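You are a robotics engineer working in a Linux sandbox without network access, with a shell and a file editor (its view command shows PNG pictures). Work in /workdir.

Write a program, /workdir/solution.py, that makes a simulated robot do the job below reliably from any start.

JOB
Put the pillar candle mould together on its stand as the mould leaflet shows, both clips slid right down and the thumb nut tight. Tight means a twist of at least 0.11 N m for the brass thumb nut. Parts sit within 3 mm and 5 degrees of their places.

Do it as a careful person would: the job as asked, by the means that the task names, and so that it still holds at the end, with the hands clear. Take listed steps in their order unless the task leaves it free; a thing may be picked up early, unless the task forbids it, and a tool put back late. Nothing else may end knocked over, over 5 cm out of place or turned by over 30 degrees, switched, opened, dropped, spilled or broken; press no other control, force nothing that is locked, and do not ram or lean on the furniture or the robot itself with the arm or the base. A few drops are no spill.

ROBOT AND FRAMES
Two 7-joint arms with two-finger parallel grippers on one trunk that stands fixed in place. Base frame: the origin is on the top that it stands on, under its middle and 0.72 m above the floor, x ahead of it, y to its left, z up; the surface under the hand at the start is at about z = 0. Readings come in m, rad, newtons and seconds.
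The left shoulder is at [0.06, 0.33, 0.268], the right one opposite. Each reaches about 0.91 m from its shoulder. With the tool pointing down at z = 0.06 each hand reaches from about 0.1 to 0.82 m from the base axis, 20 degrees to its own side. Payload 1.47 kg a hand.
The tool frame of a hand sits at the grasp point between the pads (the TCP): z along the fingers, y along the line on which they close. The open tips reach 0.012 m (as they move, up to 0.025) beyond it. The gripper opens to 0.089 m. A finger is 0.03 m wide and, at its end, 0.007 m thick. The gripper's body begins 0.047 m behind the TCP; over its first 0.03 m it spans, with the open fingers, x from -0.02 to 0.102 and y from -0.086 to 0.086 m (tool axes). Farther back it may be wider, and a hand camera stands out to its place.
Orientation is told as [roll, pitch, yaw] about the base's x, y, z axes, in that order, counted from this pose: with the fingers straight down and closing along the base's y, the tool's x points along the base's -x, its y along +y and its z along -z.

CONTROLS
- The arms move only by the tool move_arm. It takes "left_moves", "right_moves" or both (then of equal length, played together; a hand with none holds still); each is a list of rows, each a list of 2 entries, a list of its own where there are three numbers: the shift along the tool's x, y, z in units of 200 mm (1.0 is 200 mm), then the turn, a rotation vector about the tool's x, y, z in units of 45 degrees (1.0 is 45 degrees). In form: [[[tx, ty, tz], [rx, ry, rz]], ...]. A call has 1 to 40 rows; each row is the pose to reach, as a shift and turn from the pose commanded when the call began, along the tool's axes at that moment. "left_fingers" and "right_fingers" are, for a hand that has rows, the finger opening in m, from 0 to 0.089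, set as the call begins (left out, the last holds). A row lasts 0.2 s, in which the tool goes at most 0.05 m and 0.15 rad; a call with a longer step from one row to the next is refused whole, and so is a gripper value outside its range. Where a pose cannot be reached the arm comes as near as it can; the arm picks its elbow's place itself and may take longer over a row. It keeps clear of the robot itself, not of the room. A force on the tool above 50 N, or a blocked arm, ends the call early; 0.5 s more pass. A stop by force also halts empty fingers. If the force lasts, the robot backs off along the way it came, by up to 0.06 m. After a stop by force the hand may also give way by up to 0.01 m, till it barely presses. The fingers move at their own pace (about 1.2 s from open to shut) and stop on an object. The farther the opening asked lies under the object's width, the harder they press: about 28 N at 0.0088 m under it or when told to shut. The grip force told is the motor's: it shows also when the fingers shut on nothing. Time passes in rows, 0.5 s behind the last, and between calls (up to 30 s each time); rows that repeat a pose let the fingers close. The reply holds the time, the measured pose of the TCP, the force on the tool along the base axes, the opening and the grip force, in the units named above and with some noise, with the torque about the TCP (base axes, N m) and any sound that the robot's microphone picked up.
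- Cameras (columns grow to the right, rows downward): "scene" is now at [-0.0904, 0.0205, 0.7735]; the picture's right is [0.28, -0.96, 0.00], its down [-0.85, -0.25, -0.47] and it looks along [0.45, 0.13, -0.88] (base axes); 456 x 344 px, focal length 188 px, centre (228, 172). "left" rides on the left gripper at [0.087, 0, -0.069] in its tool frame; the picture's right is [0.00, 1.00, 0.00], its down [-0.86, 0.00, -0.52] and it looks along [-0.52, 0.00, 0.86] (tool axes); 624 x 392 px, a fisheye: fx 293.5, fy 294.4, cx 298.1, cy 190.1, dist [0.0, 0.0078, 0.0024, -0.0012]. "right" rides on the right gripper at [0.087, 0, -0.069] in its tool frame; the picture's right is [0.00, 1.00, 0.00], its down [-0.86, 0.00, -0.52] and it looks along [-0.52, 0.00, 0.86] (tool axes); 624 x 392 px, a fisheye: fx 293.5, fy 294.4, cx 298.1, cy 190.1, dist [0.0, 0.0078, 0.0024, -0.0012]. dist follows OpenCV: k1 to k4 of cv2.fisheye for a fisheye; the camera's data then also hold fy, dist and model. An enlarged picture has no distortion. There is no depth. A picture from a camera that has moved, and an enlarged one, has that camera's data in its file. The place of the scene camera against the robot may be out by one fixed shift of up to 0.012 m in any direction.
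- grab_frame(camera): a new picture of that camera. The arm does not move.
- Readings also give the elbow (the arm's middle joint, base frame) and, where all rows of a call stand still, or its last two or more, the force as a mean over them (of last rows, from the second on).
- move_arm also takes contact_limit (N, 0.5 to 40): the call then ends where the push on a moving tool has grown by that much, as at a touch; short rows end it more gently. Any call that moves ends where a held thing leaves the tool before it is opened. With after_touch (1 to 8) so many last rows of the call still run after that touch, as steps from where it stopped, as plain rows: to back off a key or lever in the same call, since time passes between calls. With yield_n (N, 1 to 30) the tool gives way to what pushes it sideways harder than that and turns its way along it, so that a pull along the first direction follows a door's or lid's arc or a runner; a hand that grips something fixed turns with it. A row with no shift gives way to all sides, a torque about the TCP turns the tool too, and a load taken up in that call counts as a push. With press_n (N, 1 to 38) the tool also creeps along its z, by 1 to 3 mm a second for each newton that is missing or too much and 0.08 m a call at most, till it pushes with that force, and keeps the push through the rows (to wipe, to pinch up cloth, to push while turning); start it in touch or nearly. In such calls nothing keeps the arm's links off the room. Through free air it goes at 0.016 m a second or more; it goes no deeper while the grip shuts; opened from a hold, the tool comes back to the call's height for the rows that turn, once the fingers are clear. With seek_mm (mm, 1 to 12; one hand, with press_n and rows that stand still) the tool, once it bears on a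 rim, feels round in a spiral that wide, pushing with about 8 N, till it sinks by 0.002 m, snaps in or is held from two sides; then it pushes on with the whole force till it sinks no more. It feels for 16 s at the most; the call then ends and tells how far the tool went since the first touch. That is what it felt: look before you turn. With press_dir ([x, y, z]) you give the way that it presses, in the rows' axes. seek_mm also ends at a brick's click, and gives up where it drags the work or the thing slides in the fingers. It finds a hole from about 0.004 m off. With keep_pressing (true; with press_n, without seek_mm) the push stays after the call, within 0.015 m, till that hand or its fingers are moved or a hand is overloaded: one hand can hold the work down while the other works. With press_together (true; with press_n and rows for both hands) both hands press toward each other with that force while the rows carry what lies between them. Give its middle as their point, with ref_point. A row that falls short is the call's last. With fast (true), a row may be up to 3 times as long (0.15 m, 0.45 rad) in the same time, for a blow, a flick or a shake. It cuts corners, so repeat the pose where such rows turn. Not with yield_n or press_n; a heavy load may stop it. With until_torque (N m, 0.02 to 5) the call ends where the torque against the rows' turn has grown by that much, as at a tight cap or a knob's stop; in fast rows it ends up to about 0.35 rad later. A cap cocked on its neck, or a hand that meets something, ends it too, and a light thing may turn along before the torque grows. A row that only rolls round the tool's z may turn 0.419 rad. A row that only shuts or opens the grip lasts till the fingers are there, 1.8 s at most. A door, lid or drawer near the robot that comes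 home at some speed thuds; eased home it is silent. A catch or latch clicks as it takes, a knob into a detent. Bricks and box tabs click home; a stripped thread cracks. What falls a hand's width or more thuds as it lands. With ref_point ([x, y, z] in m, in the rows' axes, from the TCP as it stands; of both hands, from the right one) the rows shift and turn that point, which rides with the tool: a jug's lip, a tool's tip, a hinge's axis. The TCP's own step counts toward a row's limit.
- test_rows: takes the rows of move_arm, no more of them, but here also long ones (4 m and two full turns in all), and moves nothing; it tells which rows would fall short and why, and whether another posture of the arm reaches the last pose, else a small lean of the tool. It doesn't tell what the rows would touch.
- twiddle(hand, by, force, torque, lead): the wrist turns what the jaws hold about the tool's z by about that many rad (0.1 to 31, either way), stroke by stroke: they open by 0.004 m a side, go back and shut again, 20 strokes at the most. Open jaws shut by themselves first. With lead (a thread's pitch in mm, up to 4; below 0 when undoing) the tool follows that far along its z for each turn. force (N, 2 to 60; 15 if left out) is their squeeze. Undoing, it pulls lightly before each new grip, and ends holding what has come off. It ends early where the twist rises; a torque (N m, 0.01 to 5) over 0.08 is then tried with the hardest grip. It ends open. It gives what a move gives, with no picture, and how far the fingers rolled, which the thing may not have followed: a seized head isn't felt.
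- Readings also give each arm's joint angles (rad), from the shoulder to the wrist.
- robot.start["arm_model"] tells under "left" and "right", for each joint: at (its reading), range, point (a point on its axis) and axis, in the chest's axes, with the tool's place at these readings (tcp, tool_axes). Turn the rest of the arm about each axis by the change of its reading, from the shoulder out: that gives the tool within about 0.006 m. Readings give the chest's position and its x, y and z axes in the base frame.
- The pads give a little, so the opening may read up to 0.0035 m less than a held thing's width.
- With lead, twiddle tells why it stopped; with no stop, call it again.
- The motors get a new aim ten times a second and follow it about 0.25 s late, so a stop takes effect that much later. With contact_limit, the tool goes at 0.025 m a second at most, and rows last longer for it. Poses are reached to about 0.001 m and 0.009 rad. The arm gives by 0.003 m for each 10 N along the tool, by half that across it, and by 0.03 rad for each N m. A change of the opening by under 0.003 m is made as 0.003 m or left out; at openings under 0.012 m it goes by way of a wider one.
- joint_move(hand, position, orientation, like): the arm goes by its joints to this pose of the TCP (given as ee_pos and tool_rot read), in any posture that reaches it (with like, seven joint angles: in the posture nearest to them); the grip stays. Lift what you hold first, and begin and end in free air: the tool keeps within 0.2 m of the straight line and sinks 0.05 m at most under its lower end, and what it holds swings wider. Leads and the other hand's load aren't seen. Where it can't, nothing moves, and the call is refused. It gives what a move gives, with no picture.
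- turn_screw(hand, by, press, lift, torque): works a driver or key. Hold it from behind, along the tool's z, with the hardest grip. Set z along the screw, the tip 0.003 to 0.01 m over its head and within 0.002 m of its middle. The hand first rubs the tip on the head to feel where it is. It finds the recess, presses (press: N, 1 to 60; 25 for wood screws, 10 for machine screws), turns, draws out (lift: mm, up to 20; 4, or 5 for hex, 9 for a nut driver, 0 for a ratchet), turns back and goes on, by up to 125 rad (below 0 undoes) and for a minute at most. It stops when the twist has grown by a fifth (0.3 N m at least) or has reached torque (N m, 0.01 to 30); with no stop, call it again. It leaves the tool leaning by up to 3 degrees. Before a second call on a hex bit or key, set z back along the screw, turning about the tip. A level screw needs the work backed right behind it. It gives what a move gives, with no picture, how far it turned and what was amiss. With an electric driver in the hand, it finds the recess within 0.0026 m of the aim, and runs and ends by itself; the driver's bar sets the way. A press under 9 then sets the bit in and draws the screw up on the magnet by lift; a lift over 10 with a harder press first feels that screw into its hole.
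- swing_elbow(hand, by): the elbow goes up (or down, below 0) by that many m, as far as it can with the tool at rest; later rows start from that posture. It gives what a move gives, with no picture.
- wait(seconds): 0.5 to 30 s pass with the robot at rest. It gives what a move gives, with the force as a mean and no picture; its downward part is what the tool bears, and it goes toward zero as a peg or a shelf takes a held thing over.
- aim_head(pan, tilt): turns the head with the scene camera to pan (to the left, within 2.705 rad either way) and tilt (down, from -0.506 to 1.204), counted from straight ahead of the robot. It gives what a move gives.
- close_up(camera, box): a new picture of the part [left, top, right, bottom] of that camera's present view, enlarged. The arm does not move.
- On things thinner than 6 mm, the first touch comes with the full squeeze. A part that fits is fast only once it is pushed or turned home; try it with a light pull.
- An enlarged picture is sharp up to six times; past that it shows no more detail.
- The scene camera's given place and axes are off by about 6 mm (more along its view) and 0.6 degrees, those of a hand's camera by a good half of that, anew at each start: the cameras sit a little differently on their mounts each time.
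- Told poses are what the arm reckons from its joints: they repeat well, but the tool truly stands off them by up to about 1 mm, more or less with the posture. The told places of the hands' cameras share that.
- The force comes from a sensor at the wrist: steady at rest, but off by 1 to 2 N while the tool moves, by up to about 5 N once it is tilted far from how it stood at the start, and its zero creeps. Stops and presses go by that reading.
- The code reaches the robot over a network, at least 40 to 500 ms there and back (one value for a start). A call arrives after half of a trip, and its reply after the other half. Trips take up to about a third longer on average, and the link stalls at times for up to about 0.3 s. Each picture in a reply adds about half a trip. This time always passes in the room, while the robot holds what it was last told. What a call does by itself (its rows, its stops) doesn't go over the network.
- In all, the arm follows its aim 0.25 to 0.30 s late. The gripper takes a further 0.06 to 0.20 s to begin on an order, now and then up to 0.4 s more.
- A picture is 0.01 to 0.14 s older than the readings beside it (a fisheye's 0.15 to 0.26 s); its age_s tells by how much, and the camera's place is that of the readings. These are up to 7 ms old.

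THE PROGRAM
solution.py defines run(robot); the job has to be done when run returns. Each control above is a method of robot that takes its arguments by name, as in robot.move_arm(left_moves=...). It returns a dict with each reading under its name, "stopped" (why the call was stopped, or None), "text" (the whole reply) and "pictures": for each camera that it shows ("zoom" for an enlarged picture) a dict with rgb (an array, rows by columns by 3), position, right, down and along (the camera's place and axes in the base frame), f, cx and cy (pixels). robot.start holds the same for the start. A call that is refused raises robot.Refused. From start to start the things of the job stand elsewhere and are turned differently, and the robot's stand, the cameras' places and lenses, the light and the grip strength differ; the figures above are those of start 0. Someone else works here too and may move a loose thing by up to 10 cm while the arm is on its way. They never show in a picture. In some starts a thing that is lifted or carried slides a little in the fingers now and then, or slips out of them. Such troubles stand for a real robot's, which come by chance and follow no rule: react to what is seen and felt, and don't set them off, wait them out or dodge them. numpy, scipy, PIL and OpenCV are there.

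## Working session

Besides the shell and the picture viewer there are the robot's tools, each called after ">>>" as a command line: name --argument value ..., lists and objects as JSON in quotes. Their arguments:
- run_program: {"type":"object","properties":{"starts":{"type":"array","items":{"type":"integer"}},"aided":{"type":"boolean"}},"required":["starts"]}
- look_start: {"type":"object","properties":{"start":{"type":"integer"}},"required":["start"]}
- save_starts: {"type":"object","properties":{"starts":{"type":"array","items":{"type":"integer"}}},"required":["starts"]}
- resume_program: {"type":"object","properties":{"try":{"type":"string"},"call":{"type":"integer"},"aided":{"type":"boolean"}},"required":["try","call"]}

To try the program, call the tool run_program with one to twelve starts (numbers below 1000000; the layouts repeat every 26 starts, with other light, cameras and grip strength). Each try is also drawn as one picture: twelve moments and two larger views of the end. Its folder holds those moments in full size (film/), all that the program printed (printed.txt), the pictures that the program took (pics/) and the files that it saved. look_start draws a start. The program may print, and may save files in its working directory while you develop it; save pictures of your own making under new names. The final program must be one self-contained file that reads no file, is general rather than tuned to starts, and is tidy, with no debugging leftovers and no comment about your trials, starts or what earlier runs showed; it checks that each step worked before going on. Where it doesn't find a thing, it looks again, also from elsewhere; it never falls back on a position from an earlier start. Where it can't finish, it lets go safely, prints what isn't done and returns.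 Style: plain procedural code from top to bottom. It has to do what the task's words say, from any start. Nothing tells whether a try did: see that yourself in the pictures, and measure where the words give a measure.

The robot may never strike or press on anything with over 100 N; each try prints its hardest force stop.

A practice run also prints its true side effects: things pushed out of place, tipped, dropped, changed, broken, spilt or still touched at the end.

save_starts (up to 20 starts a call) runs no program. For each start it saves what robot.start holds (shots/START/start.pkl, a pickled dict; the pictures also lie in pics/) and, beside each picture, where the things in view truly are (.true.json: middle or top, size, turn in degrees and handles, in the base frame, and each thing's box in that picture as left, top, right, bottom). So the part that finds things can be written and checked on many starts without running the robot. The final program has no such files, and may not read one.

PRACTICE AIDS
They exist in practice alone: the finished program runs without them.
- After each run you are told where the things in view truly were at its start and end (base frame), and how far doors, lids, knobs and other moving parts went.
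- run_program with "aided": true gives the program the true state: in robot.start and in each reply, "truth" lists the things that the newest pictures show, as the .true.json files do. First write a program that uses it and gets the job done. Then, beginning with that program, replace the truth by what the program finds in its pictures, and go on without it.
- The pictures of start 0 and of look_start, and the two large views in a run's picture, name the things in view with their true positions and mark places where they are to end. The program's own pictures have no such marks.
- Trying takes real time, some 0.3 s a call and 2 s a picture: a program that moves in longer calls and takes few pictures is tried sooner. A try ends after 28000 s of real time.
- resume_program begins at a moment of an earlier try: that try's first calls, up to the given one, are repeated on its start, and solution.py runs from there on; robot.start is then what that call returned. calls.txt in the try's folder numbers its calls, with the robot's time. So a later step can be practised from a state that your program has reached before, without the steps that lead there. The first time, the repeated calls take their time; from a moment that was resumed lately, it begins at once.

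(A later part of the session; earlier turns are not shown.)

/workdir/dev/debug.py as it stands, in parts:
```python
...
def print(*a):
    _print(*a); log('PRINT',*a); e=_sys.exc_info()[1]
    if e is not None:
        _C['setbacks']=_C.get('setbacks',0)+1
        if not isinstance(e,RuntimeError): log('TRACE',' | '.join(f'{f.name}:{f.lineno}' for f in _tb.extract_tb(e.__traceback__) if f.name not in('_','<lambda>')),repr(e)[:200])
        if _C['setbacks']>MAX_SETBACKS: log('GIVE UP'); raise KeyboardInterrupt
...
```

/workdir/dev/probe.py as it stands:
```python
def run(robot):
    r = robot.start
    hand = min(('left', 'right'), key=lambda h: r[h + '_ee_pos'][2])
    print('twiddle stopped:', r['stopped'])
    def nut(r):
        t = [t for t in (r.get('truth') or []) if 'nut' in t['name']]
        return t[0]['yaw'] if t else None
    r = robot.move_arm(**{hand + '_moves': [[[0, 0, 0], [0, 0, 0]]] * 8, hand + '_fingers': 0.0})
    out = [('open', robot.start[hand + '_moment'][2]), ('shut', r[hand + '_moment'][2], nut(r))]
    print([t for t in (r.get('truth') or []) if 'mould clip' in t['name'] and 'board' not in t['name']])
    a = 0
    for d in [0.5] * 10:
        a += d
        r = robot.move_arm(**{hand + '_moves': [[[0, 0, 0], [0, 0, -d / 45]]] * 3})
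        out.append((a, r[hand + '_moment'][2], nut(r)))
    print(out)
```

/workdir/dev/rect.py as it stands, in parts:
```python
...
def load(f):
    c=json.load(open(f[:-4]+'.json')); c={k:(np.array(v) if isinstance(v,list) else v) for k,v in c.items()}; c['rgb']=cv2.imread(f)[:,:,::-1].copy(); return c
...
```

>>> resume_program --try "041_start867444" --call 326 --aided true

```text
start 867444: the program ran to its end; ended at 767 s after 11 calls; force stops 0; side effects: mould nut is still touched; picture: runs/049_start867444/film.png
truly, at the start (base frame, m): red rubber seal middle [0.303, 0.271, 0.012], turned -71.0 degrees; mould half middle [0.39, 0.37, 0.014], turned 90.0 degrees; blue mould clip middle [0.303, -0.24, 0.041], turned -85.0 degrees; mould half middle [0.229, 0.339, 0.046], turned 111.0 degrees; blue mould clip middle [0.298, -0.175, 0.041], turned -85.0 degrees; yellow pouring collar middle [0.238, 0.222, 0.019], turned 8.0 degrees; centring bar middle [0.291, -0.333, 0.011], turned -95.0 degrees; brass thumb nut middle [0.187, -0.362, 0.01], turned -70.0 degrees; mould leaflet middle [0.521, -0.296, 0.133], turned -78.0 degrees; mould stand middle [0.235, -0.04, 0.066], turned -90.0 degrees; mould clip board middle [0.253, -0.244, 0.012], turned -85.0 degrees
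truly, at the end (base frame, m): red rubber seal middle [0.235, -0.04, 0.02], turned -114.0 degrees; mould half middle [0.249, -0.04, 0.054], turned -90.0 degrees; blue mould clip middle [0.234, -0.002, 0.057], turned 90.0 degrees; mould half middle [0.221, -0.04, 0.054], turned 90.0 degrees; blue mould clip middle [0.234, -0.078, 0.057], turned -89.0 degrees; yellow pouring collar middle [0.235, -0.039, 0.099], turned -15.0 degrees; centring bar middle [0.235, -0.04, 0.117], turned -90.0 degrees; brass thumb nut middle [0.235, -0.04, 0.128], turned 47.0 degrees; mould stand middle [0.235, -0.04, 0.066], turned -90.0 degrees; mould clip board middle [0.253, -0.244, 0.012], turned -85.0 degrees; drilled craft stick middle [0.32, 0.498, 0.015], turned -90.0 degrees; drilled craft stick middle [0.32, 0.546, 0.015], turned -90.0 degrees; mould shell board middle [0.269, 0.287, 0.003], turned -82.0 degrees; stick board middle [0.32, 0.57, 0.007], turned -90.0 degrees; drilled craft stick middle [0.32, 0.594, 0.015], turned -90.0 degrees; wick plate middle [0.2, 0.57, 0.002], turned -90.0 degrees
twiddle stopped: the twist at the wrist rose to the torque asked for
[{'name': 'blue mould clip', 'centre': [0.234, -0.002, 0.057], 'size': [0.012, 0.019, 0.07], 'yaw': 90.0, 'tilt': 0, 'foot_top_z': [0.022, 0.092]}, {'name': 'blue mould clip', 'centre': [0.234, -0.078, 0.057], 'size': [0.012, 0.019, 0.07], 'yaw': -89.0, 'tilt': 0, 'foot_top_z': [0.022, 0.092]}]
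[('open', -0.01), ('shut', 0.04, 44.0), (0.5, -0.19, 44.0), (1.0, -0.12, 44.0), (1.5, -0.15, 44.0), (2.0, -0.2, 44.0), (2.5, -0.17, 45.0), (3.0, -0.24, 45.0), (3.5, -0.13, 46.0), (4.0, -0.18, 46.0), (4.5, -0.15, 47.0), (5.0, -0.14, 47.0)]
```

>>> resume_program --try "040_start401422" --call 319 --aided true

```text
start 401422: the program ran to its end; ended at 844 s after 11 calls; force stops 0; side effects: mould nut is still touched; picture: runs/050_start401422/film.png
truly, at the start (base frame, m): red rubber seal middle [0.38, 0.203, 0.012], turned -88.0 degrees; mould half middle [0.221, 0.287, 0.045], turned -175.0 degrees; blue mould clip middle [0.342, -0.304, 0.041], turned -88.0 degrees; mould half middle [0.437, 0.339, 0.014], turned 91.0 degrees; blue mould clip middle [0.34, -0.239, 0.041], turned -88.0 degrees; yellow pouring collar middle [0.211, 0.142, 0.016], turned 58.0 degrees; centring bar middle [0.36, -0.374, 0.011], turned 109.0 degrees; brass thumb nut middle [0.217, -0.351, 0.012], turned -177.0 degrees; mould leaflet middle [0.523, -0.382, 0.133], turned -93.0 degrees; mould stand middle [0.285, -0.09, 0.066], turned -90.0 degrees; mould shell board middle [0.31, 0.235, 0.003], turned -90.0 degrees; mould clip board middle [0.292, -0.305, 0.012], turned -88.0 degrees
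truly, at the end (base frame, m): red rubber seal middle [0.285, -0.09, 0.02], turned -133.0 degrees; mould half middle [0.299, -0.09, 0.054], turned -90.0 degrees; blue mould clip middle [0.284, -0.052, 0.057], turned 90.0 degrees; mould half middle [0.271, -0.09, 0.054], turned 90.0 degrees; blue mould clip middle [0.285, -0.128, 0.057], turned -90.0 degrees; yellow pouring collar middle [0.286, -0.09, 0.099], turned 30.0 degrees; centring bar middle [0.285, -0.09, 0.117], turned -90.0 degrees; brass thumb nut middle [0.285, -0.09, 0.128], turned -147.0 degrees; mould stand middle [0.285, -0.09, 0.066], turned -90.0 degrees; mould clip board middle [0.292, -0.305, 0.012], turned -88.0 degrees; drilled craft stick middle [0.37, 0.448, 0.015], turned -90.0 degrees; drilled craft stick middle [0.37, 0.496, 0.015], turned -90.0 degrees; drilled craft stick middle [0.37, 0.544, 0.015], turned -90.0 degrees; stick board middle [0.37, 0.52, 0.007], turned -90.0 degrees; wick plate middle [0.25, 0.52, 0.002], turned -90.0 degrees; mould shell board middle [0.31, 0.235, 0.003], turned -90.0 degrees
truly, parts that move: brown carton back bottom flap turns from 90 (shut) to 0 (open) degrees: 0 at the start, 0 to 0 on the way, 0 at the end; brown carton left bottom flap turns from 90 (shut) to 0 (open) degrees: 0 at the start, 0 to 0 on the way, 0 at the end; brown carton front bottom flap turns from 90 (shut) to 0 (open) degrees: 0 at the start, 0 to 0 on the way, 0 at the end
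twiddle stopped: the twist at the wrist rose to the torque asked for
[{'name': 'blue mould clip', 'centre': [0.284, -0.052, 0.057], 'size': [0.012, 0.019, 0.07], 'yaw': 90.0, 'tilt': 0, 'foot_top_z': [0.022, 0.092]}, {'name': 'blue mould clip', 'centre': [0.285, -0.128, 0.057], 'size': [0.012, 0.019, 0.07], 'yaw': -90.0, 'tilt': 0, 'foot_top_z': [0.022, 0.092]}]
[('open', -0.02), ('shut', -0.08, -151.0), (0.5, -0.21, -151.0), (1.0, -0.25, -151.0), (1.5, -0.24, -150.0), (2.0, -0.26, -150.0), (2.5, -0.19, -149.0), (3.0, -0.26, -149.0), (3.5, -0.26, -149.0), (4.0, -0.23, -148.0), (4.5, -0.26, -148.0), (5.0, -0.19, -147.0)]
```

>>> resume_program --try "040_start985966" --call 369 --aided true

```text
start 985966: the program ran to its end; ended at 983 s after 11 calls; force stops 0; side effects: mould nut is still touched; picture: runs/051_start985966/film.png
truly, at the start (base frame, m): red rubber seal middle [0.205, 0.37, 0.012], turned 4.0 degrees; mould half middle [0.219, 0.126, 0.014], turned 177.0 degrees; blue mould clip middle [0.31, -0.25, 0.041], turned -90.0 degrees; mould half middle [0.3, 0.37, 0.046], turned 87.0 degrees; blue mould clip middle [0.31, -0.185, 0.041], turned -90.0 degrees; yellow pouring collar middle [0.209, 0.277, 0.019], turned 85.0 degrees; centring bar middle [0.214, -0.273, 0.011], turned 117.0 degrees; brass thumb nut middle [0.206, -0.369, 0.006], turned -108.0 degrees; mould leaflet middle [0.543, -0.333, 0.133], turned -81.0 degrees; mould clip board middle [0.26, -0.25, 0.012], turned -90.0 degrees; mould stand middle [0.235, -0.04, 0.066], turned -90.0 degrees; mould shell board middle [0.26, 0.285, 0.003], turned -90.0 degrees
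truly, at the end (base frame, m): red rubber seal middle [0.235, -0.04, 0.02], turned -99.0 degrees; mould half middle [0.249, -0.04, 0.054], turned -90.0 degrees; blue mould clip middle [0.236, -0.002, 0.057], turned 88.0 degrees; mould half middle [0.222, -0.04, 0.054], turned 90.0 degrees; blue mould clip middle [0.235, -0.079, 0.057], turned -90.0 degrees; yellow pouring collar middle [0.235, -0.04, 0.099], turned 42.0 degrees; centring bar middle [0.235, -0.04, 0.117], turned 90.0 degrees; brass thumb nut middle [0.235, -0.04, 0.128], turned -26.0 degrees; mould stand middle [0.235, -0.04, 0.066], turned -90.0 degrees; mould clip board middle [0.26, -0.25, 0.012], turned -90.0 degrees; drilled craft stick middle [0.32, 0.498, 0.015], turned -90.0 degrees; sticky-footed wick middle [0.2, 0.501, 0.037], turned 0.0 degrees; drilled craft stick middle [0.32, 0.546, 0.015], turned -90.0 degrees; sticky-footed wick middle [0.2, 0.547, 0.037], turned 0.0 degrees; stick board middle [0.32, 0.57, 0.007], turned -90.0 degrees; mould shell board middle [0.26, 0.285, 0.003], turned -90.0 degrees
twiddle stopped: the twist at the wrist rose to the torque asked for
[{'name': 'blue mould clip', 'centre': [0.236, -0.002, 0.057], 'size': [0.012, 0.019, 0.07], 'yaw': 88.0, 'tilt': 0, 'foot_top_z': [0.022, 0.092]}, {'name': 'blue mould clip', 'centre': [0.235, -0.079, 0.057], 'size': [0.012, 0.019, 0.07], 'yaw': -90.0, 'tilt': 0, 'foot_top_z': [0.022, 0.092]}]
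[('open', 0.03), ('shut', 0.04, -26.0), (0.5, -0.05, -26.0), (1.0, -0.06, -26.0), (1.5, -0.06, -26.0), (2.0, -0.06, -26.0), (2.5, -0.03, -26.0), (3.0, -0.03, -26.0), (3.5, -0.02, -26.0), (4.0, -0.05, -26.0), (4.5, -0.02, -26.0), (5.0, 0.04, -26.0)]
```

```bash
cd /workdir
cat > solution.py <<'EOF'
import numpy as np
def run(robot):
    r = robot.start
    hand = min(('left', 'right'), key=lambda h: r[h + '_ee_pos'][2])
    print(r['text'][:1500])
    def nut(r):
        t = [t for t in (r.get('truth') or []) if 'nut' in t['name']]
        return t[0]['yaw'] if t else None
    def show(tag, r):
        m = [robot.wait(seconds=0.5)[hand + '_moment'][2] for _ in range(3)]
        print(tag, 'M', r[hand + '_moment'][2], m, 'nut', nut(r), 'yaw %.2f' % np.degrees(r[hand + '_tool_rot'][2]), 'j7', r[hand + '_joint angles'][6], 'open', r[hand + '_opening'], r[hand + '_grip_force'], r[hand + '_contact_force'], r['stopped'])
    show('open', r)
    r = robot.move_arm(**{hand + '_moves': [[[0, 0, 0], [0, 0, 0]]] * 8, hand + '_fingers': 0.0})
    show('shut', r)
    a = 0
    for d in [1] * 8 + [3] * 6:
        a += d
        r = robot.move_arm(**{hand + '_moves': [[[0, 0, 0], [0, 0, -d / 45]]] * 3})
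        show(a, r)
EOF
```

```text
(no output)
```

>>> resume_program --try "040_start985966" --call 369 --aided true

```text
start 985966: the program ran to its end; ended at 1053 s after 63 calls; force stops 0; side effects: mould nut is still touched; picture: runs/052_start985966/film.png
truly, at the start (base frame, m): red rubber seal middle [0.205, 0.37, 0.012], turned 4.0 degrees; mould half middle [0.219, 0.126, 0.014], turned 177.0 degrees; blue mould clip middle [0.31, -0.25, 0.041], turned -90.0 degrees; mould half middle [0.3, 0.37, 0.046], turned 87.0 degrees; blue mould clip middle [0.31, -0.185, 0.041], turned -90.0 degrees; yellow pouring collar middle [0.209, 0.277, 0.019], turned 85.0 degrees; centring bar middle [0.214, -0.273, 0.011], turned 117.0 degrees; brass thumb nut middle [0.206, -0.369, 0.006], turned -108.0 degrees; mould leaflet middle [0.543, -0.333, 0.133], turned -81.0 degrees; mould clip board middle [0.26, -0.25, 0.012], turned -90.0 degrees; mould stand middle [0.235, -0.04, 0.066], turned -90.0 degrees; mould shell board middle [0.26, 0.285, 0.003], turned -90.0 degrees
truly, at the end (base frame, m): mould half middle [0.249, -0.04, 0.054], turned -90.0 degrees; blue mould clip middle [0.236, -0.002, 0.057], turned 88.0 degrees; mould half middle [0.222, -0.04, 0.054], turned 90.0 degrees; blue mould clip middle [0.235, -0.079, 0.057], turned -90.0 degrees; yellow pouring collar middle [0.235, -0.04, 0.1], turned 42.0 degrees; centring bar middle [0.235, -0.04, 0.117], turned 91.0 degrees; brass thumb nut middle [0.235, -0.04, 0.128], turned -12.0 degrees; mould stand middle [0.235, -0.04, 0.066], turned -90.0 degrees; mould clip board middle [0.26, -0.25, 0.012], turned -90.0 degrees; drilled craft stick middle [0.32, 0.498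, 0.015], turned -90.0 degrees; sticky-footed wick middle [0.2, 0.501, 0.037], turned 0.0 degrees; drilled craft stick middle [0.32, 0.546, 0.015], turned -90.0 degrees; sticky-footed wick middle [0.2, 0.547, 0.037], turned 0.0 degrees; stick board middle [0.32, 0.57, 0.007], turned -90.0 degrees; drilled craft stick middle [0.32, 0.594, 0.015], turned -90.0 degrees; mould shell board middle [0.26, 0.285, 0.003], turned -90.0 degrees
os: [0.3132, 0.4229, 0.3292]
left_tool_rot: [-0.002, 0.257, -2.793]
left_contact_force: [0.3, -0.4, 0.3]
left_mean force: [0.3, -0.39, 0.35]
left_moment: [0.06, 0.04, 0.01]
left_opening: 0.0888
left_grip_force: 0.1
left_joint angles: [-0.225, -0.967, -0.077, 2.555, -0.086, 1.297, 0.086]
left_elbow: [-0.147, 0.2871, 0.4771]
right_ee_pos: [0.235, -0.0397, 0.1515]
right_tool_rot: [0.012, 0.004, 2.255]
right_contact_force: [-0.2, 0.4, 0.6]
right_mean force: [-0.06, 0.39, 0.6]
right_moment: [-0.05, -0.06, 0.03]
right_opening: 0.0388
right_grip_force: 0.1
right_joint angles: [0.318, -0.426, 0.698, 2.594, 0.34, 0.923, 1.642]
right_elbow: [-0.0309, -0.3241, 0.5512]
chest position: [0.0001, 0.0, 0.268]
chest axes: [[1.0, 0.0, 0.0], [0.0, 1.0, 0.0], [0.0, 0.0, 1.0]]
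fingers rolled: 18.309
strokes: 8
stopped: the twist at the wrist rose to the torque asked for
open M 0.03 [0.02, 0.02, 0.02] nut -26.0 yaw 129.20 j7 1.642 open 0.0388 0.1 [-0.2, 0.4, 0.6] the twist at the wrist rose to the torque asked for
shut M 0.09 [0.09, 0.04, 0.1] nut -26.0 yaw 129.32 j7 1.641 open 0.0256 27.9 [-0.6, -0.7, 1.5] None
1 M -0.06 [-0.01, -0.01, 0.08] nut -26.0 yaw 130.00 j7 1.63 open 0.0256 28.0 [-0.3, 0.3, 0.8] None
2 M -0.06 [-0.01, 0.01, 0.11] nut -26.0 yaw 130.98 j7 1.613 open 0.0256 28.3 [-0.1, 0.7, 0.5] None
3 M -0.05 [-0.02, 0.02, 0.1] nut -26.0 yaw 131.89 j7 1.599 open 0.0256 28.1 [-0.3, 0.8, 0.7] None
4 M -0.03 [0.0, 0.03, 0.09] nut -26.0 yaw 133.21 j7 1.58 open 0.0256 28.0 [-0.3, 0.6, 0.7] None
5 M 0.01 [0.05, 0.08, 0.05] nut -26.0 yaw 134.13 j7 1.564 open 0.0256 27.7 [-0.3, 0.5, 0.5] None
6 M -0.01 [0.02, 0.03, 0.11] nut -27.0 yaw 135.22 j7 1.548 open 0.0252 28.0 [-0.1, 0.9, 0.5] None
7 M -0.03 [0.0, 0.07, 0.04] nut -27.0 yaw 136.02 j7 1.536 open 0.0252 27.9 [-0.1, 0.6, 0.7] None
8 M -0.08 [-0.01, -0.02, 0.01] nut -27.0 yaw 136.99 j7 1.52 open 0.0252 28.2 [0.2, 0.7, 0.3] None
11 M -0.13 [-0.13, -0.09, -0.05] nut -26.0 yaw 139.97 j7 1.473 open 0.0252 28.3 [0.2, 0.2, 0.4] None
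14 M -0.09 [-0.05, -0.09, -0.08] nut -23.0 yaw 142.90 j7 1.426 open 0.0252 27.7 [0.2, 0.9, 0.5] None
17 M -0.18 [-0.02, -0.1, -0.08] nut -21.0 yaw 145.76 j7 1.381 open 0.0252 27.5 [-0.1, 0.5, 0.5] None
20 M -0.13 [-0.07, -0.12, -0.08] nut -18.0 yaw 148.80 j7 1.333 open 0.0252 28.1 [-0.3, -0.1, 1.0] None
23 M -0.12 [-0.01, 0.06, -0.06] nut -14.0 yaw 152.12 j7 1.272 open 0.0252 28.0 [-0.1, -0.1, 0.5] None
26 M -0.01 [-0.08, -0.09, -0.09] nut -12.0 yaw 154.81 j7 1.229 open 0.0252 28.5 [-0.1, 0.7, 0.4] None
```

>>> resume_program --try "041_start43625" --call 408 --aided true

```text
start 43625: the program ran to its end; ended at 1221 s after 63 calls; force stops 0; side effects: mould nut is still touched; picture: runs/053_start43625/film.png
truly, at the start (base frame, m): red rubber seal middle [0.296, 0.254, 0.012], turned -1.0 degrees; mould half middle [0.234, 0.39, 0.046], turned 5.0 degrees; blue mould clip middle [0.31, -0.235, 0.041], turned -86.0 degrees; mould half middle [0.392, 0.387, 0.014], turned 65.0 degrees; blue mould clip middle [0.305, -0.17, 0.041], turned -86.0 degrees; yellow pouring collar middle [0.171, 0.233, 0.019], turned 166.0 degrees; centring bar middle [0.258, -0.191, 0.011], turned 88.0 degrees; brass thumb nut middle [0.22, -0.368, 0.006], turned 102.0 degrees; mould leaflet middle [0.508, -0.326, 0.133], turned -86.0 degrees; mould stand middle [0.235, -0.04, 0.066], turned -90.0 degrees; mould clip board middle [0.26, -0.239, 0.012], turned -86.0 degrees; mould shell board middle [0.252, 0.315, 0.003], turned -91.0 degrees
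truly, at the end (base frame, m): red rubber seal middle [0.235, -0.04, 0.02], turned -44.0 degrees; mould half middle [0.249, -0.04, 0.054], turned -90.0 degrees; blue mould clip middle [0.235, -0.001, 0.057], turned 89.0 degrees; mould half middle [0.221, -0.04, 0.054], turned 90.0 degrees; blue mould clip middle [0.235, -0.078, 0.057], turned -90.0 degrees; yellow pouring collar middle [0.235, -0.041, 0.1], turned 118.0 degrees; centring bar middle [0.235, -0.04, 0.117], turned 89.0 degrees; brass thumb nut middle [0.235, -0.04, 0.128], turned -175.0 degrees; mould stand middle [0.235, -0.04, 0.066], turned -90.0 degrees; mould clip board middle [0.26, -0.239, 0.012], turned -86.0 degrees; drilled craft stick middle [0.32, 0.498, 0.015], turned -90.0 degrees; drilled craft stick middle [0.32, 0.546, 0.015], turned -90.0 degrees; mould shell board middle [0.252, 0.315, 0.003], turned -91.0 degrees; stick board middle [0.32, 0.57, 0.007], turned -90.0 degrees; drilled craft stick middle [0.32, 0.594, 0.015], turned -90.0 degrees; drilled craft stick middle [0.32, 0.642, 0.015], turned -90.0 degrees
, -2.792]
left_contact_force: [0.1, -0.8, -0.4]
left_mean force: [0.01, -0.66, -0.37]
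left_moment: [0.15, -0.06, 0.04]
left_opening: 0.0887
left_grip_force: 0.1
left_joint angles: [-0.23, -0.969, -0.073, 2.555, -0.082, 1.292, 0.082]
left_elbow: [-0.147, 0.2852, 0.477]
right_ee_pos: [0.2349, -0.0394, 0.1511]
right_tool_rot: [0.003, 0.003, -2.454]
right_contact_force: [-0.3, 0.6, -0.2]
right_mean force: [-0.48, 0.41, -0.17]
right_moment: [-0.08, -0.06, -0.01]
right_opening: 0.0391
right_grip_force: 0.1
right_joint angles: [0.564, -0.375, 0.463, 2.615, 0.209, 0.876, 0.176]
right_elbow: [-0.0071, -0.3439, 0.5581]
chest position: [0.0001, 0.0, 0.2679]
chest axes: [[1.0, 0.0, 0.0], [0.0, 1.0, 0.0], [0.0, 0.0, 1.0]]
fingers rolled: 0.175
strokes: 2
stopped: the twist at the wrist rose to the torque asked for
open M -0.01 [-0.01, -0.02, -0.01] nut 160.0 yaw -140.60 j7 0.176 open 0.0391 0.1 [-0.3, 0.6, -0.2] the twist at the wrist rose to the torque asked for
shut M 0.02 [0.08, 0.04, 0.1] nut 160.0 yaw -140.60 j7 0.176 open 0.0261 27.6 [-0.4, 0.1, 0.3] None
1 M -0.16 [0.05, 0.03, -0.06] nut 161.0 yaw -139.69 j7 0.162 open 0.0261 27.3 [-0.3, 0.4, -0.2] None
2 M -0.01 [-0.06, -0.02, -0.1] nut 162.0 yaw -138.71 j7 0.147 open 0.0261 27.8 [-0.2, 0.5, 0.1] None
3 M -0.07 [-0.04, -0.08, -0.12] nut 163.0 yaw -137.68 j7 0.131 open 0.0261 28.3 [-0.3, 1.0, -0.4] None
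4 M -0.12 [-0.09, -0.1, 0.03] nut 164.0 yaw -136.71 j7 0.113 open 0.0261 27.8 [0.1, -0.5, 0.5] None
5 M -0.07 [0.02, -0.11, 0.0] nut 164.0 yaw -135.79 j7 0.098 open 0.0261 27.2 [0.0, 0.4, 0.2] None
6 M -0.02 [0.06, -0.01, -0.03] nut 165.0 yaw -134.70 j7 0.082 open 0.0261 27.9 [-0.6, -0.2, 0.3] None
7 M -0.05 [-0.01, -0.05, -0.05] nut 166.0 yaw -133.79 j7 0.066 open 0.0261 27.8 [-0.6, 1.0, -0.1] None
8 M -0.11 [0.02, -0.01, -0.01] nut 167.0 yaw -132.81 j7 0.051 open 0.0261 28.7 [-0.2, -0.1, 0.5] None
11 M -0.04 [-0.05, -0.03, -0.03] nut 170.0 yaw -129.77 j7 0.002 open 0.0261 27.2 [0.0, 0.6, -0.1] None
14 M -0.07 [-0.06, -0.05, -0.05] nut 173.0 yaw -126.80 j7 -0.047 open 0.0261 27.5 [-0.5, 0.4, -0.5] None
17 M -0.05 [-0.04, -0.04, -0.04] nut 176.0 yaw -123.70 j7 -0.098 open 0.0261 28.3 [-0.5, 0.1, 0.2] None
20 M -0.06 [-0.05, -0.06, -0.03] nut 179.0 yaw -120.66 j7 -0.148 open 0.0261 27.6 [0.2, 0.1, 0.0] None
23 M -0.04 [-0.03, -0.03, -0.02] nut -178.0 yaw -117.80 j7 -0.195 open 0.0261 28.0 [0.1, -0.2, 0.2] None
26 M -0.05 [-0.04, -0.03, -0.01] nut -175.0 yaw -114.82 j7 -0.244 open 0.0261 28.3 [-0.5, 0.3, 0.2] None
```

>>> resume_program --try "041_start321280" --call 396 --aided true

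```text
start 321280: the program ran to its end; ended at 1057 s after 63 calls; force stops 0; side effects: mould nut is still touched; picture: runs/054_start321280/film.png
truly, at the start (base frame, m): red rubber seal middle [0.332, 0.19, 0.012], turned 47.0 degrees; mould half middle [0.253, 0.381, 0.045], turned 101.0 degrees; blue mould clip middle [0.301, -0.271, 0.041], turned -90.0 degrees; mould half middle [0.307, 0.336, 0.046], turned 73.0 degrees; blue mould clip middle [0.3, -0.206, 0.041], turned -90.0 degrees; yellow pouring collar middle [0.2, 0.227, 0.019], turned -122.0 degrees; centring bar middle [0.31, -0.36, 0.011], turned -157.0 degrees; brass thumb nut middle [0.169, -0.316, 0.012], turned 176.0 degrees; mould leaflet middle [0.471, -0.323, 0.133], turned -88.0 degrees; mould stand middle [0.235, -0.04, 0.066], turned -90.0 degrees; mould clip board middle [0.251, -0.271, 0.012], turned -90.0 degrees
truly, at the end (base frame, m): red rubber seal middle [0.235, -0.04, 0.02], turned 19.0 degrees; mould half middle [0.222, -0.041, 0.054], turned 90.0 degrees; blue mould clip middle [0.235, -0.002, 0.057], turned 90.0 degrees; mould half middle [0.249, -0.041, 0.054], turned -90.0 degrees; blue mould clip middle [0.235, -0.079, 0.057], turned -90.0 degrees; yellow pouring collar middle [0.235, -0.041, 0.1], turned -173.0 degrees; centring bar middle [0.235, -0.04, 0.117], turned -90.0 degrees; brass thumb nut middle [0.235, -0.04, 0.128], turned -163.0 degrees; mould stand middle [0.235, -0.04, 0.066], turned -90.0 degrees; mould clip board middle [0.251, -0.271, 0.012], turned -90.0 degrees; drilled craft stick middle [0.32, 0.498, 0.015], turned -90.0 degrees; drilled craft stick middle [0.32, 0.546, 0.015], turned -90.0 degrees; mould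 shell board middle [0.272, 0.273, 0.003], turned -93.0 degrees; stick board middle [0.32, 0.57, 0.007], turned -90.0 degrees; drilled craft stick middle [0.32, 0.594, 0.015], turned -90.0 degrees; mould leaflet middle [0.471, -0.323, 0.133], turned -88.0 degrees
 0.3312]
left_tool_rot: [-0.003, 0.262, -2.794]
left_contact_force: [1.4, -0.2, -0.4]
left_mean force: [1.43, -0.17, -0.35]
left_moment: [0.04, 0.2, 0.01]
left_opening: 0.0889
left_grip_force: 0.1
left_joint angles: [-0.424, -0.969, 0.047, 2.552, 0.049, 1.295, -0.051]
left_elbow: [-0.132, 0.2409, 0.4769]
right_ee_pos: [0.235, -0.0403, 0.1507]
right_tool_rot: [0.002, 0.0, 1.693]
right_contact_force: [-0.4, 0.7, -0.6]
right_mean force: [-0.34, 0.64, -0.62]
right_moment: [-0.11, -0.06, 0.02]
right_opening: 0.0386
right_grip_force: 0.1
right_joint angles: [0.171, -0.497, 0.836, 2.599, 0.454, 0.944, 2.112]
right_elbow: [-0.0539, -0.31, 0.542]
chest position: [0.0002, -0.0, 0.2681]
chest axes: [[1.0, 0.0, 0.0], [0.0, 1.0, 0.0], [0.0, 0.0, 1.0]]
fingers rolled: 18.309
strokes: 8
stopped: the twist at the wrist rose to the torque asked for
open M 0.02 [0.02, 0.02, 0.02] nut 178.0 yaw 97.00 j7 2.112 open 0.0386 0.1 [-0.4, 0.7, -0.6] the twist at the wrist rose to the torque asked for
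shut M 0.03 [0.04, 0.04, 0.03] nut 178.0 yaw 97.00 j7 2.112 open 0.0257 24.4 [-0.4, 0.5, -0.6] None
1 M 0.0 [0.0, 0.07, 0.04] nut 178.0 yaw 98.03 j7 2.096 open 0.0257 24.2 [-0.4, 0.4, -0.6] None
2 M 0.08 [0.05, 0.07, 0.07] nut 178.0 yaw 99.24 j7 2.079 open 0.0257 23.9 [-0.7, -0.1, -0.2] None
3 M 0.03 [0.02, 0.08, 0.11] nut 178.0 yaw 100.32 j7 2.063 open 0.0254 24.3 [-0.2, 0.2, -1.0] None
4 M -0.06 [0.0, -0.01, 0.03] nut 178.0 yaw 101.07 j7 2.051 open 0.0254 23.7 [-0.4, 0.3, -0.9] None
5 M -0.07 [-0.07, -0.07, 0.04] nut 178.0 yaw 102.22 j7 2.033 open 0.0254 23.9 [-0.1, -0.2, -0.6] None
6 M -0.13 [-0.05, 0.03, 0.06] nut 178.0 yaw 102.79 j7 2.023 open 0.0254 24.0 [-0.3, 0.4, -0.8] None
7 M -0.14 [-0.02, -0.05, -0.03] nut 178.0 yaw 103.76 j7 2.009 open 0.0254 24.1 [0.2, 0.1, -0.4] None
8 M -0.09 [-0.09, -0.1, -0.04] nut 179.0 yaw 104.79 j7 1.993 open 0.0254 23.8 [-0.2, 0.3, 0.2] None
11 M -0.07 [-0.05, -0.06, 0.0] nut -178.0 yaw 107.77 j7 1.948 open 0.0254 23.8 [-0.1, 0.5, -0.2] None
14 M -0.12 [-0.08, -0.04, -0.06] nut -175.0 yaw 111.10 j7 1.897 open 0.0254 24.0 [0.9, 1.1, -0.6] None
17 M -0.04 [-0.01, -0.04, -0.02] nut -172.0 yaw 114.13 j7 1.85 open 0.0254 23.8 [-0.3, 0.4, 0.2] None
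20 M -0.06 [-0.05, -0.04, -0.02] nut -169.0 yaw 117.11 j7 1.803 open 0.0254 23.5 [0.4, 1.8, -0.5] None
23 M -0.04 [-0.02, -0.02, -0.02] nut -166.0 yaw 119.98 j7 1.756 open 0.0254 23.8 [-0.4, 0.4, 0.4] None
26 M -0.05 [-0.01, -0.01, -0.01] nut -163.0 yaw 122.90 j7 1.712 open 0.0254 23.9 [-0.1, 1.1, -0.6] None
```

```bash
cd /workdir
cat > solution.py <<'EOF'
import numpy as np
def run(robot):
    r = robot.start
    hand = min(('left', 'right'), key=lambda h: r[h + '_ee_pos'][2])
    def nut(r, name='nut'):
        t = [t for t in (r.get('truth') or []) if name in t['name']]
        return t[0]['yaw'] if t else None
    def show(tag, r):
        print(tag, 'M', r[hand + '_moment'][2], 'nut', nut(r), 'bar', nut(r, 'bar'), 'yaw %.1f' % np.degrees(r[hand + '_tool_rot'][2]), 'op', r[hand + '_opening'], r[hand + '_grip_force'], r['stopped'] or '', r.get('sound') or '')
    show('open', r)
    r = robot.move_arm(**{hand + '_moves': [[[0, 0, 0], [0, 0, 0]]] * 8, hand + '_fingers': 0.0})
    print([k for k in r if not k.startswith(('left', 'right'))])
    show('shut', r)
    a = 0
    for d in [2] * 40:
        a += d
        r = robot.move_arm(**{hand + '_moves': [[[0, 0, 0], [0, 0, d / 45]]]})
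        show(a, r)
EOF
```

```text
(no output)
```

>>> resume_program --try "041_start43625" --call 408 --aided true

```text
start 43625: the program ran to its end; ended at 1175 s after 41 calls; force stops 0; side effects: mould nut is still touched; picture: runs/055_start43625/film.png
truly, at the start (base frame, m): red rubber seal middle [0.296, 0.254, 0.012], turned -1.0 degrees; mould half middle [0.234, 0.39, 0.046], turned 5.0 degrees; blue mould clip middle [0.31, -0.235, 0.041], turned -86.0 degrees; mould half middle [0.392, 0.387, 0.014], turned 65.0 degrees; blue mould clip middle [0.305, -0.17, 0.041], turned -86.0 degrees; yellow pouring collar middle [0.171, 0.233, 0.019], turned 166.0 degrees; centring bar middle [0.258, -0.191, 0.011], turned 88.0 degrees; brass thumb nut middle [0.22, -0.368, 0.006], turned 102.0 degrees; mould leaflet middle [0.508, -0.326, 0.133], turned -86.0 degrees; mould stand middle [0.235, -0.04, 0.066], turned -90.0 degrees; mould clip board middle [0.26, -0.239, 0.012], turned -86.0 degrees; mould shell board middle [0.252, 0.315, 0.003], turned -91.0 degrees
truly, at the end (base frame, m): red rubber seal middle [0.235, -0.04, 0.02], turned -44.0 degrees; mould half middle [0.249, -0.04, 0.054], turned -90.0 degrees; blue mould clip middle [0.235, -0.001, 0.057], turned 89.0 degrees; mould half middle [0.221, -0.04, 0.054], turned 90.0 degrees; blue mould clip middle [0.235, -0.078, 0.057], turned -90.0 degrees; yellow pouring collar middle [0.235, -0.041, 0.099], turned 118.0 degrees; centring bar middle [0.235, -0.04, 0.117], turned 89.0 degrees; brass thumb nut middle [0.235, -0.04, 0.128], turned 138.0 degrees; mould stand middle [0.235, -0.04, 0.066], turned -90.0 degrees; mould clip board middle [0.26, -0.239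, 0.012], turned -86.0 degrees; drilled craft stick middle [0.32, 0.498, 0.015], turned -90.0 degrees; sticky-footed wick middle [0.2, 0.501, 0.037], turned 0.0 degrees; drilled craft stick middle [0.32, 0.546, 0.015], turned -90.0 degrees; mould shell board middle [0.252, 0.315, 0.003], turned -91.0 degrees; sticky-footed wick middle [0.2, 0.547, 0.037], turned 0.0 degrees; stick board middle [0.32, 0.57, 0.007], turned -90.0 degrees
M -0.01 nut 160.0 bar 89.0 yaw -140.6 op 0.0391 0.1 the twist at the wrist rose to the torque asked for 
['stopped', 'text', 'time_s', 'chest position', 'chest axes', 'truth', 'pictures']
shut M -0.02 nut 160.0 bar 89.0 yaw -140.6 op 0.0261 27.9  
2 M 0.12 nut 158.0 bar 89.0 yaw -142.5 op 0.0261 28.1  
4 M 0.1 nut 156.0 bar 89.0 yaw -144.4 op 0.0261 28.2  
6 M 0.16 nut 156.0 bar 89.0 yaw -146.4 op 0.0261 28.1  
8 M 0.13 nut 156.0 bar 89.0 yaw -148.3 op 0.0261 28.2  
10 M 0.07 nut 156.0 bar 89.0 yaw -150.4 op 0.0255 27.8  
12 M 0.08 nut 156.0 bar 89.0 yaw -152.5 op 0.0255 28.1  
14 M 0.02 nut 156.0 bar 89.0 yaw -154.7 op 0.0255 28.1  
16 M 0.08 nut 156.0 bar 89.0 yaw -156.6 op 0.0252 28.0  
18 M 0.16 nut 156.0 bar 89.0 yaw -158.4 op 0.0252 27.3  
20 M 0.13 nut 155.0 bar 89.0 yaw -160.1 op 0.0252 28.7  
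22 M 0.19 nut 153.0 bar 89.0 yaw -162.2 op 0.0252 27.6  
24 M 0.18 nut 152.0 bar 89.0 yaw -164.2 op 0.0252 27.9  
26 M 0.23 nut 150.0 bar 89.0 yaw -166.1 op 0.0252 27.9  
28 M 0.22 nut 148.0 bar 89.0 yaw -168.4 op 0.0252 27.8  
30 M 0.24 nut 147.0 bar 89.0 yaw -170.0 op 0.0252 27.6  
32 M 0.29 nut 145.0 bar 89.0 yaw -172.3 op 0.0252 28.0  
34 M 0.27 nut 144.0 bar 89.0 yaw -174.0 op 0.0252 28.3  
36 M 0.29 nut 142.0 bar 89.0 yaw -176.2 op 0.0252 28.0  
38 M 0.33 nut 141.0 bar 89.0 yaw -177.9 op 0.0255 28.5  
40 M 0.35 nut 140.0 bar 89.0 yaw 179.9 op 0.0255 28.1  
42 M 0.27 nut 140.0 bar 89.0 yaw 177.8 op 0.0255 28.2  
44 M 0.25 nut 140.0 bar 89.0 yaw 175.7 op 0.0255 27.9  
46 M 0.24 nut 140.0 bar 89.0 yaw 173.7 op 0.0261 28.4  
48 M 0.22 nut 140.0 bar 89.0 yaw 171.7 op 0.0261 27.8  
50 M 0.13 nut 139.0 bar 89.0 yaw 169.6 op 0.0261 28.1  
52 M 0.13 nut 139.0 bar 89.0 yaw 167.8 op 0.0261 27.6  
54 M 0.15 nut 139.0 bar 89.0 yaw 165.7 op 0.0261 27.2  
56 M 0.1 nut 139.0 bar 89.0 yaw 163.6 op 0.0255 27.7  
58 M 0.08 nut 139.0 bar 89.0 yaw 161.6 op 0.0255 28.3  
60 M 0.03 nut 139.0 bar 89.0 yaw 159.2 op 0.0255 28.3  
62 M 0.05 nut 139.0 bar 89.0 yaw 157.4 op 0.0252 27.7  
64 M 0.12 nut 139.0 bar 89.0 yaw 155.5 op 0.0252 27.7  
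66 M 0.19 nut 139.0 bar 89.0 yaw 153.6 op 0.0252 28.0  
68 M 0.25 nut 139.0 bar 89.0 yaw 152.0 op 0.0252 28.1  
70 M 0.35 nut 139.0 bar 89.0 yaw 149.8 op 0.0255 27.5  
72 M 0.25 nut 139.0 bar 89.0 yaw 148.0 op 0.0255 27.5  
74 M 0.26 nut 139.0 bar 89.0 yaw 145.7 op 0.0255 27.8  
76 M 0.24 nut 139.0 bar 89.0 yaw 143.8 op 0.0261 27.9  
78 M 0.19 nut 139.0 bar 89.0 yaw 141.7 op 0.0261 28.5  
80 M 0.2 nut 138.0 bar 89.0 yaw 139.8 op 0.0261 27.5
```

```bash
cd /workdir
cat > solution.py <<'EOF'
import numpy as np
def run(robot):
    r = robot.start
    hand = min(('left', 'right'), key=lambda h: r[h + '_ee_pos'][2])
    def nut(r, name='nut'):
        t = [t for t in (r.get('truth') or []) if name in t['name']]
        return t[0]['yaw'] if t else None
    for tq in (0.25, 0.35, 1.0):
        r = robot.twiddle(hand=hand, by=2, lead=0.8, torque=tq, force=60)
        print(tq, r['text'][-200:].replace('\n', ' | '))
        r = robot.move_arm(**{hand + '_moves': [[[0, 0, 0], [0, 0, 0]]]})
        print(nut(r), nut(r, 'bar'))
EOF
python3 - <<'EOF'
import pickle,glob
s=pickle.load(open(sorted(glob.glob('/workdir/shots/*/start.pkl'))[0],'rb'))
m=s['arm_model']['right']
print([ (j['range']) for j in (m['joints'] if 'joints' in m else [])] or m)
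EOF
head -c 1500 runs/039_start1050/log.txt; echo; grep -h -i "grip" runs/039_start1050/log.txt | head -5 | cut -c1-250; sed -n 290,405p dev/final_v1.py
```

```text
{'at': [-1.0081, -0.62029, 0.83287, 2.3548, 0.4674, 1.26833, 2.71486], 'range': [[-3.05433, 3.05433], [-2.02458, 2.05949], [-3.05433, 3.05433], [-0.05236, 3.15905], [-3.05433, 3.05433], [-1.65806, 3.10669], [-3.05433, 3.05433]], 'point': [[0.06, -0.33, 0.0], [0.06, -0.33, 0.0], [-0.0309, -0.1859, 0.2384], [0.0173, -0.1895, 0.259], [0.3481, -0.3018, 0.2231], [0.3481, -0.3018, 0.2231], [0.4173, -0.3333, 0.1261]], 'axis': [[0.0, 0.0, 1.0], [0.8459, 0.5334, 0.0], [-0.3101, 0.4917, 0.8137], [0.248, 0.8681, -0.4301], [0.8688, -0.3956, -0.2976], [0.4144, 0.9101, 0.0], [0.0003, -0.0001, -1.0]], 'slides': [False, False, False, False, False, False, False], 'tcp': [0.4174, -0.3333, -0.0237], 'tool_axes': [[-1.0, 0.0005, -0.0003], [0.0005, 1.0, -0.0001], [0.0003, -0.0001, -1.0]]}
[2]   calibrate_on_pads left
[3]   offset [-4.1, 3.6, 5.9] match 0.67
[4]   calibrate_on_pads right
[5]   offset [-3.3, 1.8, 1.1] match 0.67
[5]   look_from right (-55, 0.27)
[9]     m001 search stand 0.92 v=1.0 [235.0, -40.1, 0.5] [0.2, -0.0, 89.7] 0.3s
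[10]   calibrate_on_stand left
[22]   offset [-5.4, 3.2, 5.2] match 0.83
[22]   mount [-4.8, 3.1, 5.2] [-0.0, -0.2, -0.5] stand [234.6, -39.5, 0.1] [0.0, 0.0, 89.9]
[22]   calibrate_on_stand right
[34]   offset [-3.6, 1.7, 1.0] match 0.85
[34]   mount [-4.1, 2.2, 1.0] [0.2, 0.2, -0.2] stand [235.3, -39.6, 0.0] [0.0, 0.0, 90.0]
[34]   look_from right (-55, 0.27)
[38]     m002 search clip 0.76 v=1.0 [319.4, -197.6, 3.7] [-0.0, 0.1, -101.0] 0.6s
[39]     m003 search clip 0.77 v=1.0 [307.1, -263.0, 4.2] [0.7, -1.2, -100.9] 1.7s
[40]     m004 search nut 0.89 v=1.0 [242.1, -289.9, 8.5] [-0.1, -0.1, 0.2] 1.0s
[41]     m005 search bar 0.93 v=0.7 [288.2, -337.1, 4.5] [-0.3, 0.2, 48.0] 0.8s
[42]     m006 search half 0.62 v=0.4 [-16.4, -332.7, 32.6] [-13.5, -37.8, -113.7] 1.2s
[42]   look_from right (-10, 0.27)
[46]     m007 search half 0.40 v=0.9 [354.2, -209.5, 20.9] [-85.2, -5.8, 79.3] 1.5s
[46]   look_from right (35, 0.27)
[50]   look_from left (-55, 0.27)
[54]     m008 search seal 0.97 v=1.0 [285.9, 196.3, 5.2] [11.3, -0.9, -2.0] 0.4s
[55]     m009 search collar 0.96 v=1.0 [198.5, 229.0, 6.9] [0.1, 0.0, -4.4] 0.3s
[56]     m010 search half 0.87 v=1.0 [195.5, 301.5, 4.7] [6.2, -5.1, 6.2] 0.5s
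[57]     m011 search half 0.90 v=0.5 [30
[69] fitting_plan seal [285.9, 196.3, 5.2] [11.3, -0.9, -2.0] 3.9s left w 49 grip [-0.0, 1.9, 25.7] [180.0, -5.0, -90.0] goal [235.3, -39.6, 128.5] [0.0, 0.0, 30.0] tilts [6, 5]
[113] fitting_plan half [301.5, 315.5, 6.1] [0.4, 0.1, -23.1] 16.7s left w 80 grip [0.0, 3.6, 79.4] [-180.0, 5.0, 90.0] goal [235.5, -39.6, 15.4] [-3.0, 0.0, -90.0] tilts [5, 8]
[139] shifting_plan half [195.5, 302.4, 3.8] [5.9, -5.1, 6.0] 6.4s left w 5 grip [51.3, 2.9, 81.7] [180.0, 15.0, 0.0] goal [417.1, 81.9, 0.0] [0.0, 0.0, 75.0] tilts [11, 15]
[159] fitting_plan half [417.3, 84.5, 0.1] [0.1, 0.0, 75.0] 3.5s left w 80 grip [0.0, 13.9, 83.5] [180.0, 10.0, -90.0] goal [235.0, -39.6, 15.4] [-3.0, 0.0, 90.0] tilts [10, 7]
[183] fitting_plan clip [319.3, -197.5, 3.9] [-0.0, 0.1, -101.1] 8.5s right w 19 grip [11.2, 0.0, 60.1] [-180.0, -5.0, -180.0] goal [235.3, -77.4, 22.0] [0.0, 0.0, -90.0] tilts [5, 5]

# The wrist and the forearm's end stand out behind the hand, to whichever side the arm chooses. In the tool frame:
WRIST_SWEEP = np.array([(radius * np.cos(angle), radius * np.sin(angle), z) for angle in np.arange(0, 360, 12) * DEG
                        for radius, z in ((0.07, -0.205), (0.1, -0.205), (0.125, -0.212), (0.145, -0.24))])


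def note(cell, reply, pressing=None):
    """Keep a reply's readings, and follow them with the commanded poses where a hand was stopped or crept on."""
    cell["reading"] = reply
    if "leant on" in reply["text"]:
        print("Warning: an arm leant on something.")
    for hand in HANDS:
        now = tool_pose(cell, hand)
        aim = cell["aim"].setdefault(hand, now)
        unloaded = carry(now, -ARM_GIVE * (force(cell, hand) @ now[:3, :3]))
        if hand == pressing or norm(aim[:3, 3] - [now[:3, 3], unloaded]).min() > 1.5 * MM:
            aim[:3, 3] = unloaded if norm(force(cell, hand)) > 3 else now[:3, 3]
        if apart(aim, now)[1] > 0.02 or f"({hand} hand): the held thing left" in reply["text"]:
            aim[:3, :3] = now[:3, :3]
    return reply


def tool_pose(cell, hand):
    turn = Rotation.from_euler("xyz", cell["reading"][hand + "_tool_rot"]).as_rotvec()
    return frame(cell["reading"][hand + "_ee_pos"], turn) @ ZERO_ORIENTATION


def opening(cell, hand):
    return cell["reading"][hand + "_opening"]


def force(cell, hand):
    return np.array(cell["reading"][hand + "_contact_force"])


def shoulder(cell, hand):
    start = cell["robot"].start
    return np.array(start["arm_model"][hand]["point"][0]) + start["chest position"]


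def nearest_hand(cell, point):
    return min(HANDS, key=lambda hand: norm(point - shoulder(cell, hand)))


def tip_reach(gap):
    """How far the finger tips lie beyond the TCP at this opening: the fingers swing on 55 mm links."""
    return np.sqrt(0.055 ** 2 - (gap / 2 - 0.009) ** 2) - 0.030


def hand_boxes(gap):
    """Lower and upper corners, in the tool frame, of boxes round the hand. The pads come first."""
    side, tip = gap / 2 / MM, tip_reach(gap) / MM
    finger = [(-16, side, tip - 38, 16, side + 7, tip), (-8, side, tip - 42, 8, side + 13, tip - 9),
              (-15, side + 2, tip - 47, 15, side + 17, tip - 39), (-15, side + 2, tip - 53, 15, side + 23, tip - 47),
              (-15, side / 2 + 4, -90, 15, side + 34, tip - 53), (-7, side, -90, 7, 0.8 * side + 53, tip - 59)]
    boxes = [box for x0, y0, z0, x1, y1, z1 in finger
             for box in ((x0, y0, z0, x1, y1, z1), (x0, -y1, z0, x1, -y0, z1))]
    boxes += [(-23, -52, -70, 31, 52, -47), (-29, -52, -100, 34, 52, -70), (-40, -52, -300, 40, 52, -100),
              (-58, -19, -126, -29, 19, -82), (75, -14, -101, 112, 14, -66), (34, -7, -128, 60, 7, -103),
              (60, -7, -115, 88, 7, -90)]
    return np.array(boxes).reshape(-1, 2, 3) * MM


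def between(start, end, length=0.04, angle=0.13):
    """Poses from after start up to end, in steps no longer than this."""
    step = twist_of(inverse(start) @ end)
    count = int(max(1, np.ceil(norm(step[:3]) / length), np.ceil(norm(step[3:]) / angle)))
    return [nudged(start, step * k / count) for k in range(1, count + 1)]


def rows_for(cell, hand, poses):
    steps = [twist_of(inverse(cell["aim"][hand]) @ pose) for pose in poses]
    return [[(step[:3] / 0.2).tolist(), (step[3:] / (45 * DEG)).tolist()] for step in steps]


def send(cell, hand, poses, fingers=None, **options):
    """One call of move_arm, with a row for each pose."""
    options[hand + "_moves"] = rows_for(cell, hand, poses)
    if fingers is not None:
        options[hand + "_fingers"] = float(np.clip(fingers, 0, WIDE))
    reply = cell["robot"].move_arm(**options)
    cell["aim"][hand] = poses[-1].copy()
    return note(cell, reply, hand if "press_n" in options else None)


def move(cell, hand, waypoints, length=0.04, **options):
    """Go through the waypoints; True if the hand got to the last one."""
    starts = [cell["aim"][hand]] + waypoints[:-1]
    poses = [pose for start, end in zip(starts, waypoints) for pose in between(start, end, length)]
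    poses.append(waypoints[-1])
    while poses:
        turns = [norm(turn_of(inverse(cell["aim"][hand]) @ pose)) for pose in poses[:40]]
        count = next((k for k, turn in enumerate(turns) if turn > 2.9), len(turns))
        if send(cell, hand, poses[:count], **options)["stopped"]:
            return False
        poses = poses[count:]
    slack = 4 * MM + 0.015 * apart(starts[0], waypoints[-1])[0]
    return all(apart(waypoints[-1], tool_pose(cell, hand)) < [slack, 2 * DEG])


def set_fingers(cell, hand, gap):
    way = abs(gap - opening(cell, hand))
    if way > MM:
        send(cell, hand, [cell["aim"][hand]] * (3 + int(way / 0.014)), gap)


def press_down(cell, hand, newtons, rows=8):
    """Push straight down with this force."""
    aim = cell["aim"][hand]
    send(cell, hand, [aim] * rows, press_n=float(newtons), press_dir=(-aim[2, :3]).tolist())


def relax(cell, hand):
    """Command the hand to where it is, which takes the load off it."""
    send(cell, hand, [tool_pose(cell, hand)] * 2)
```

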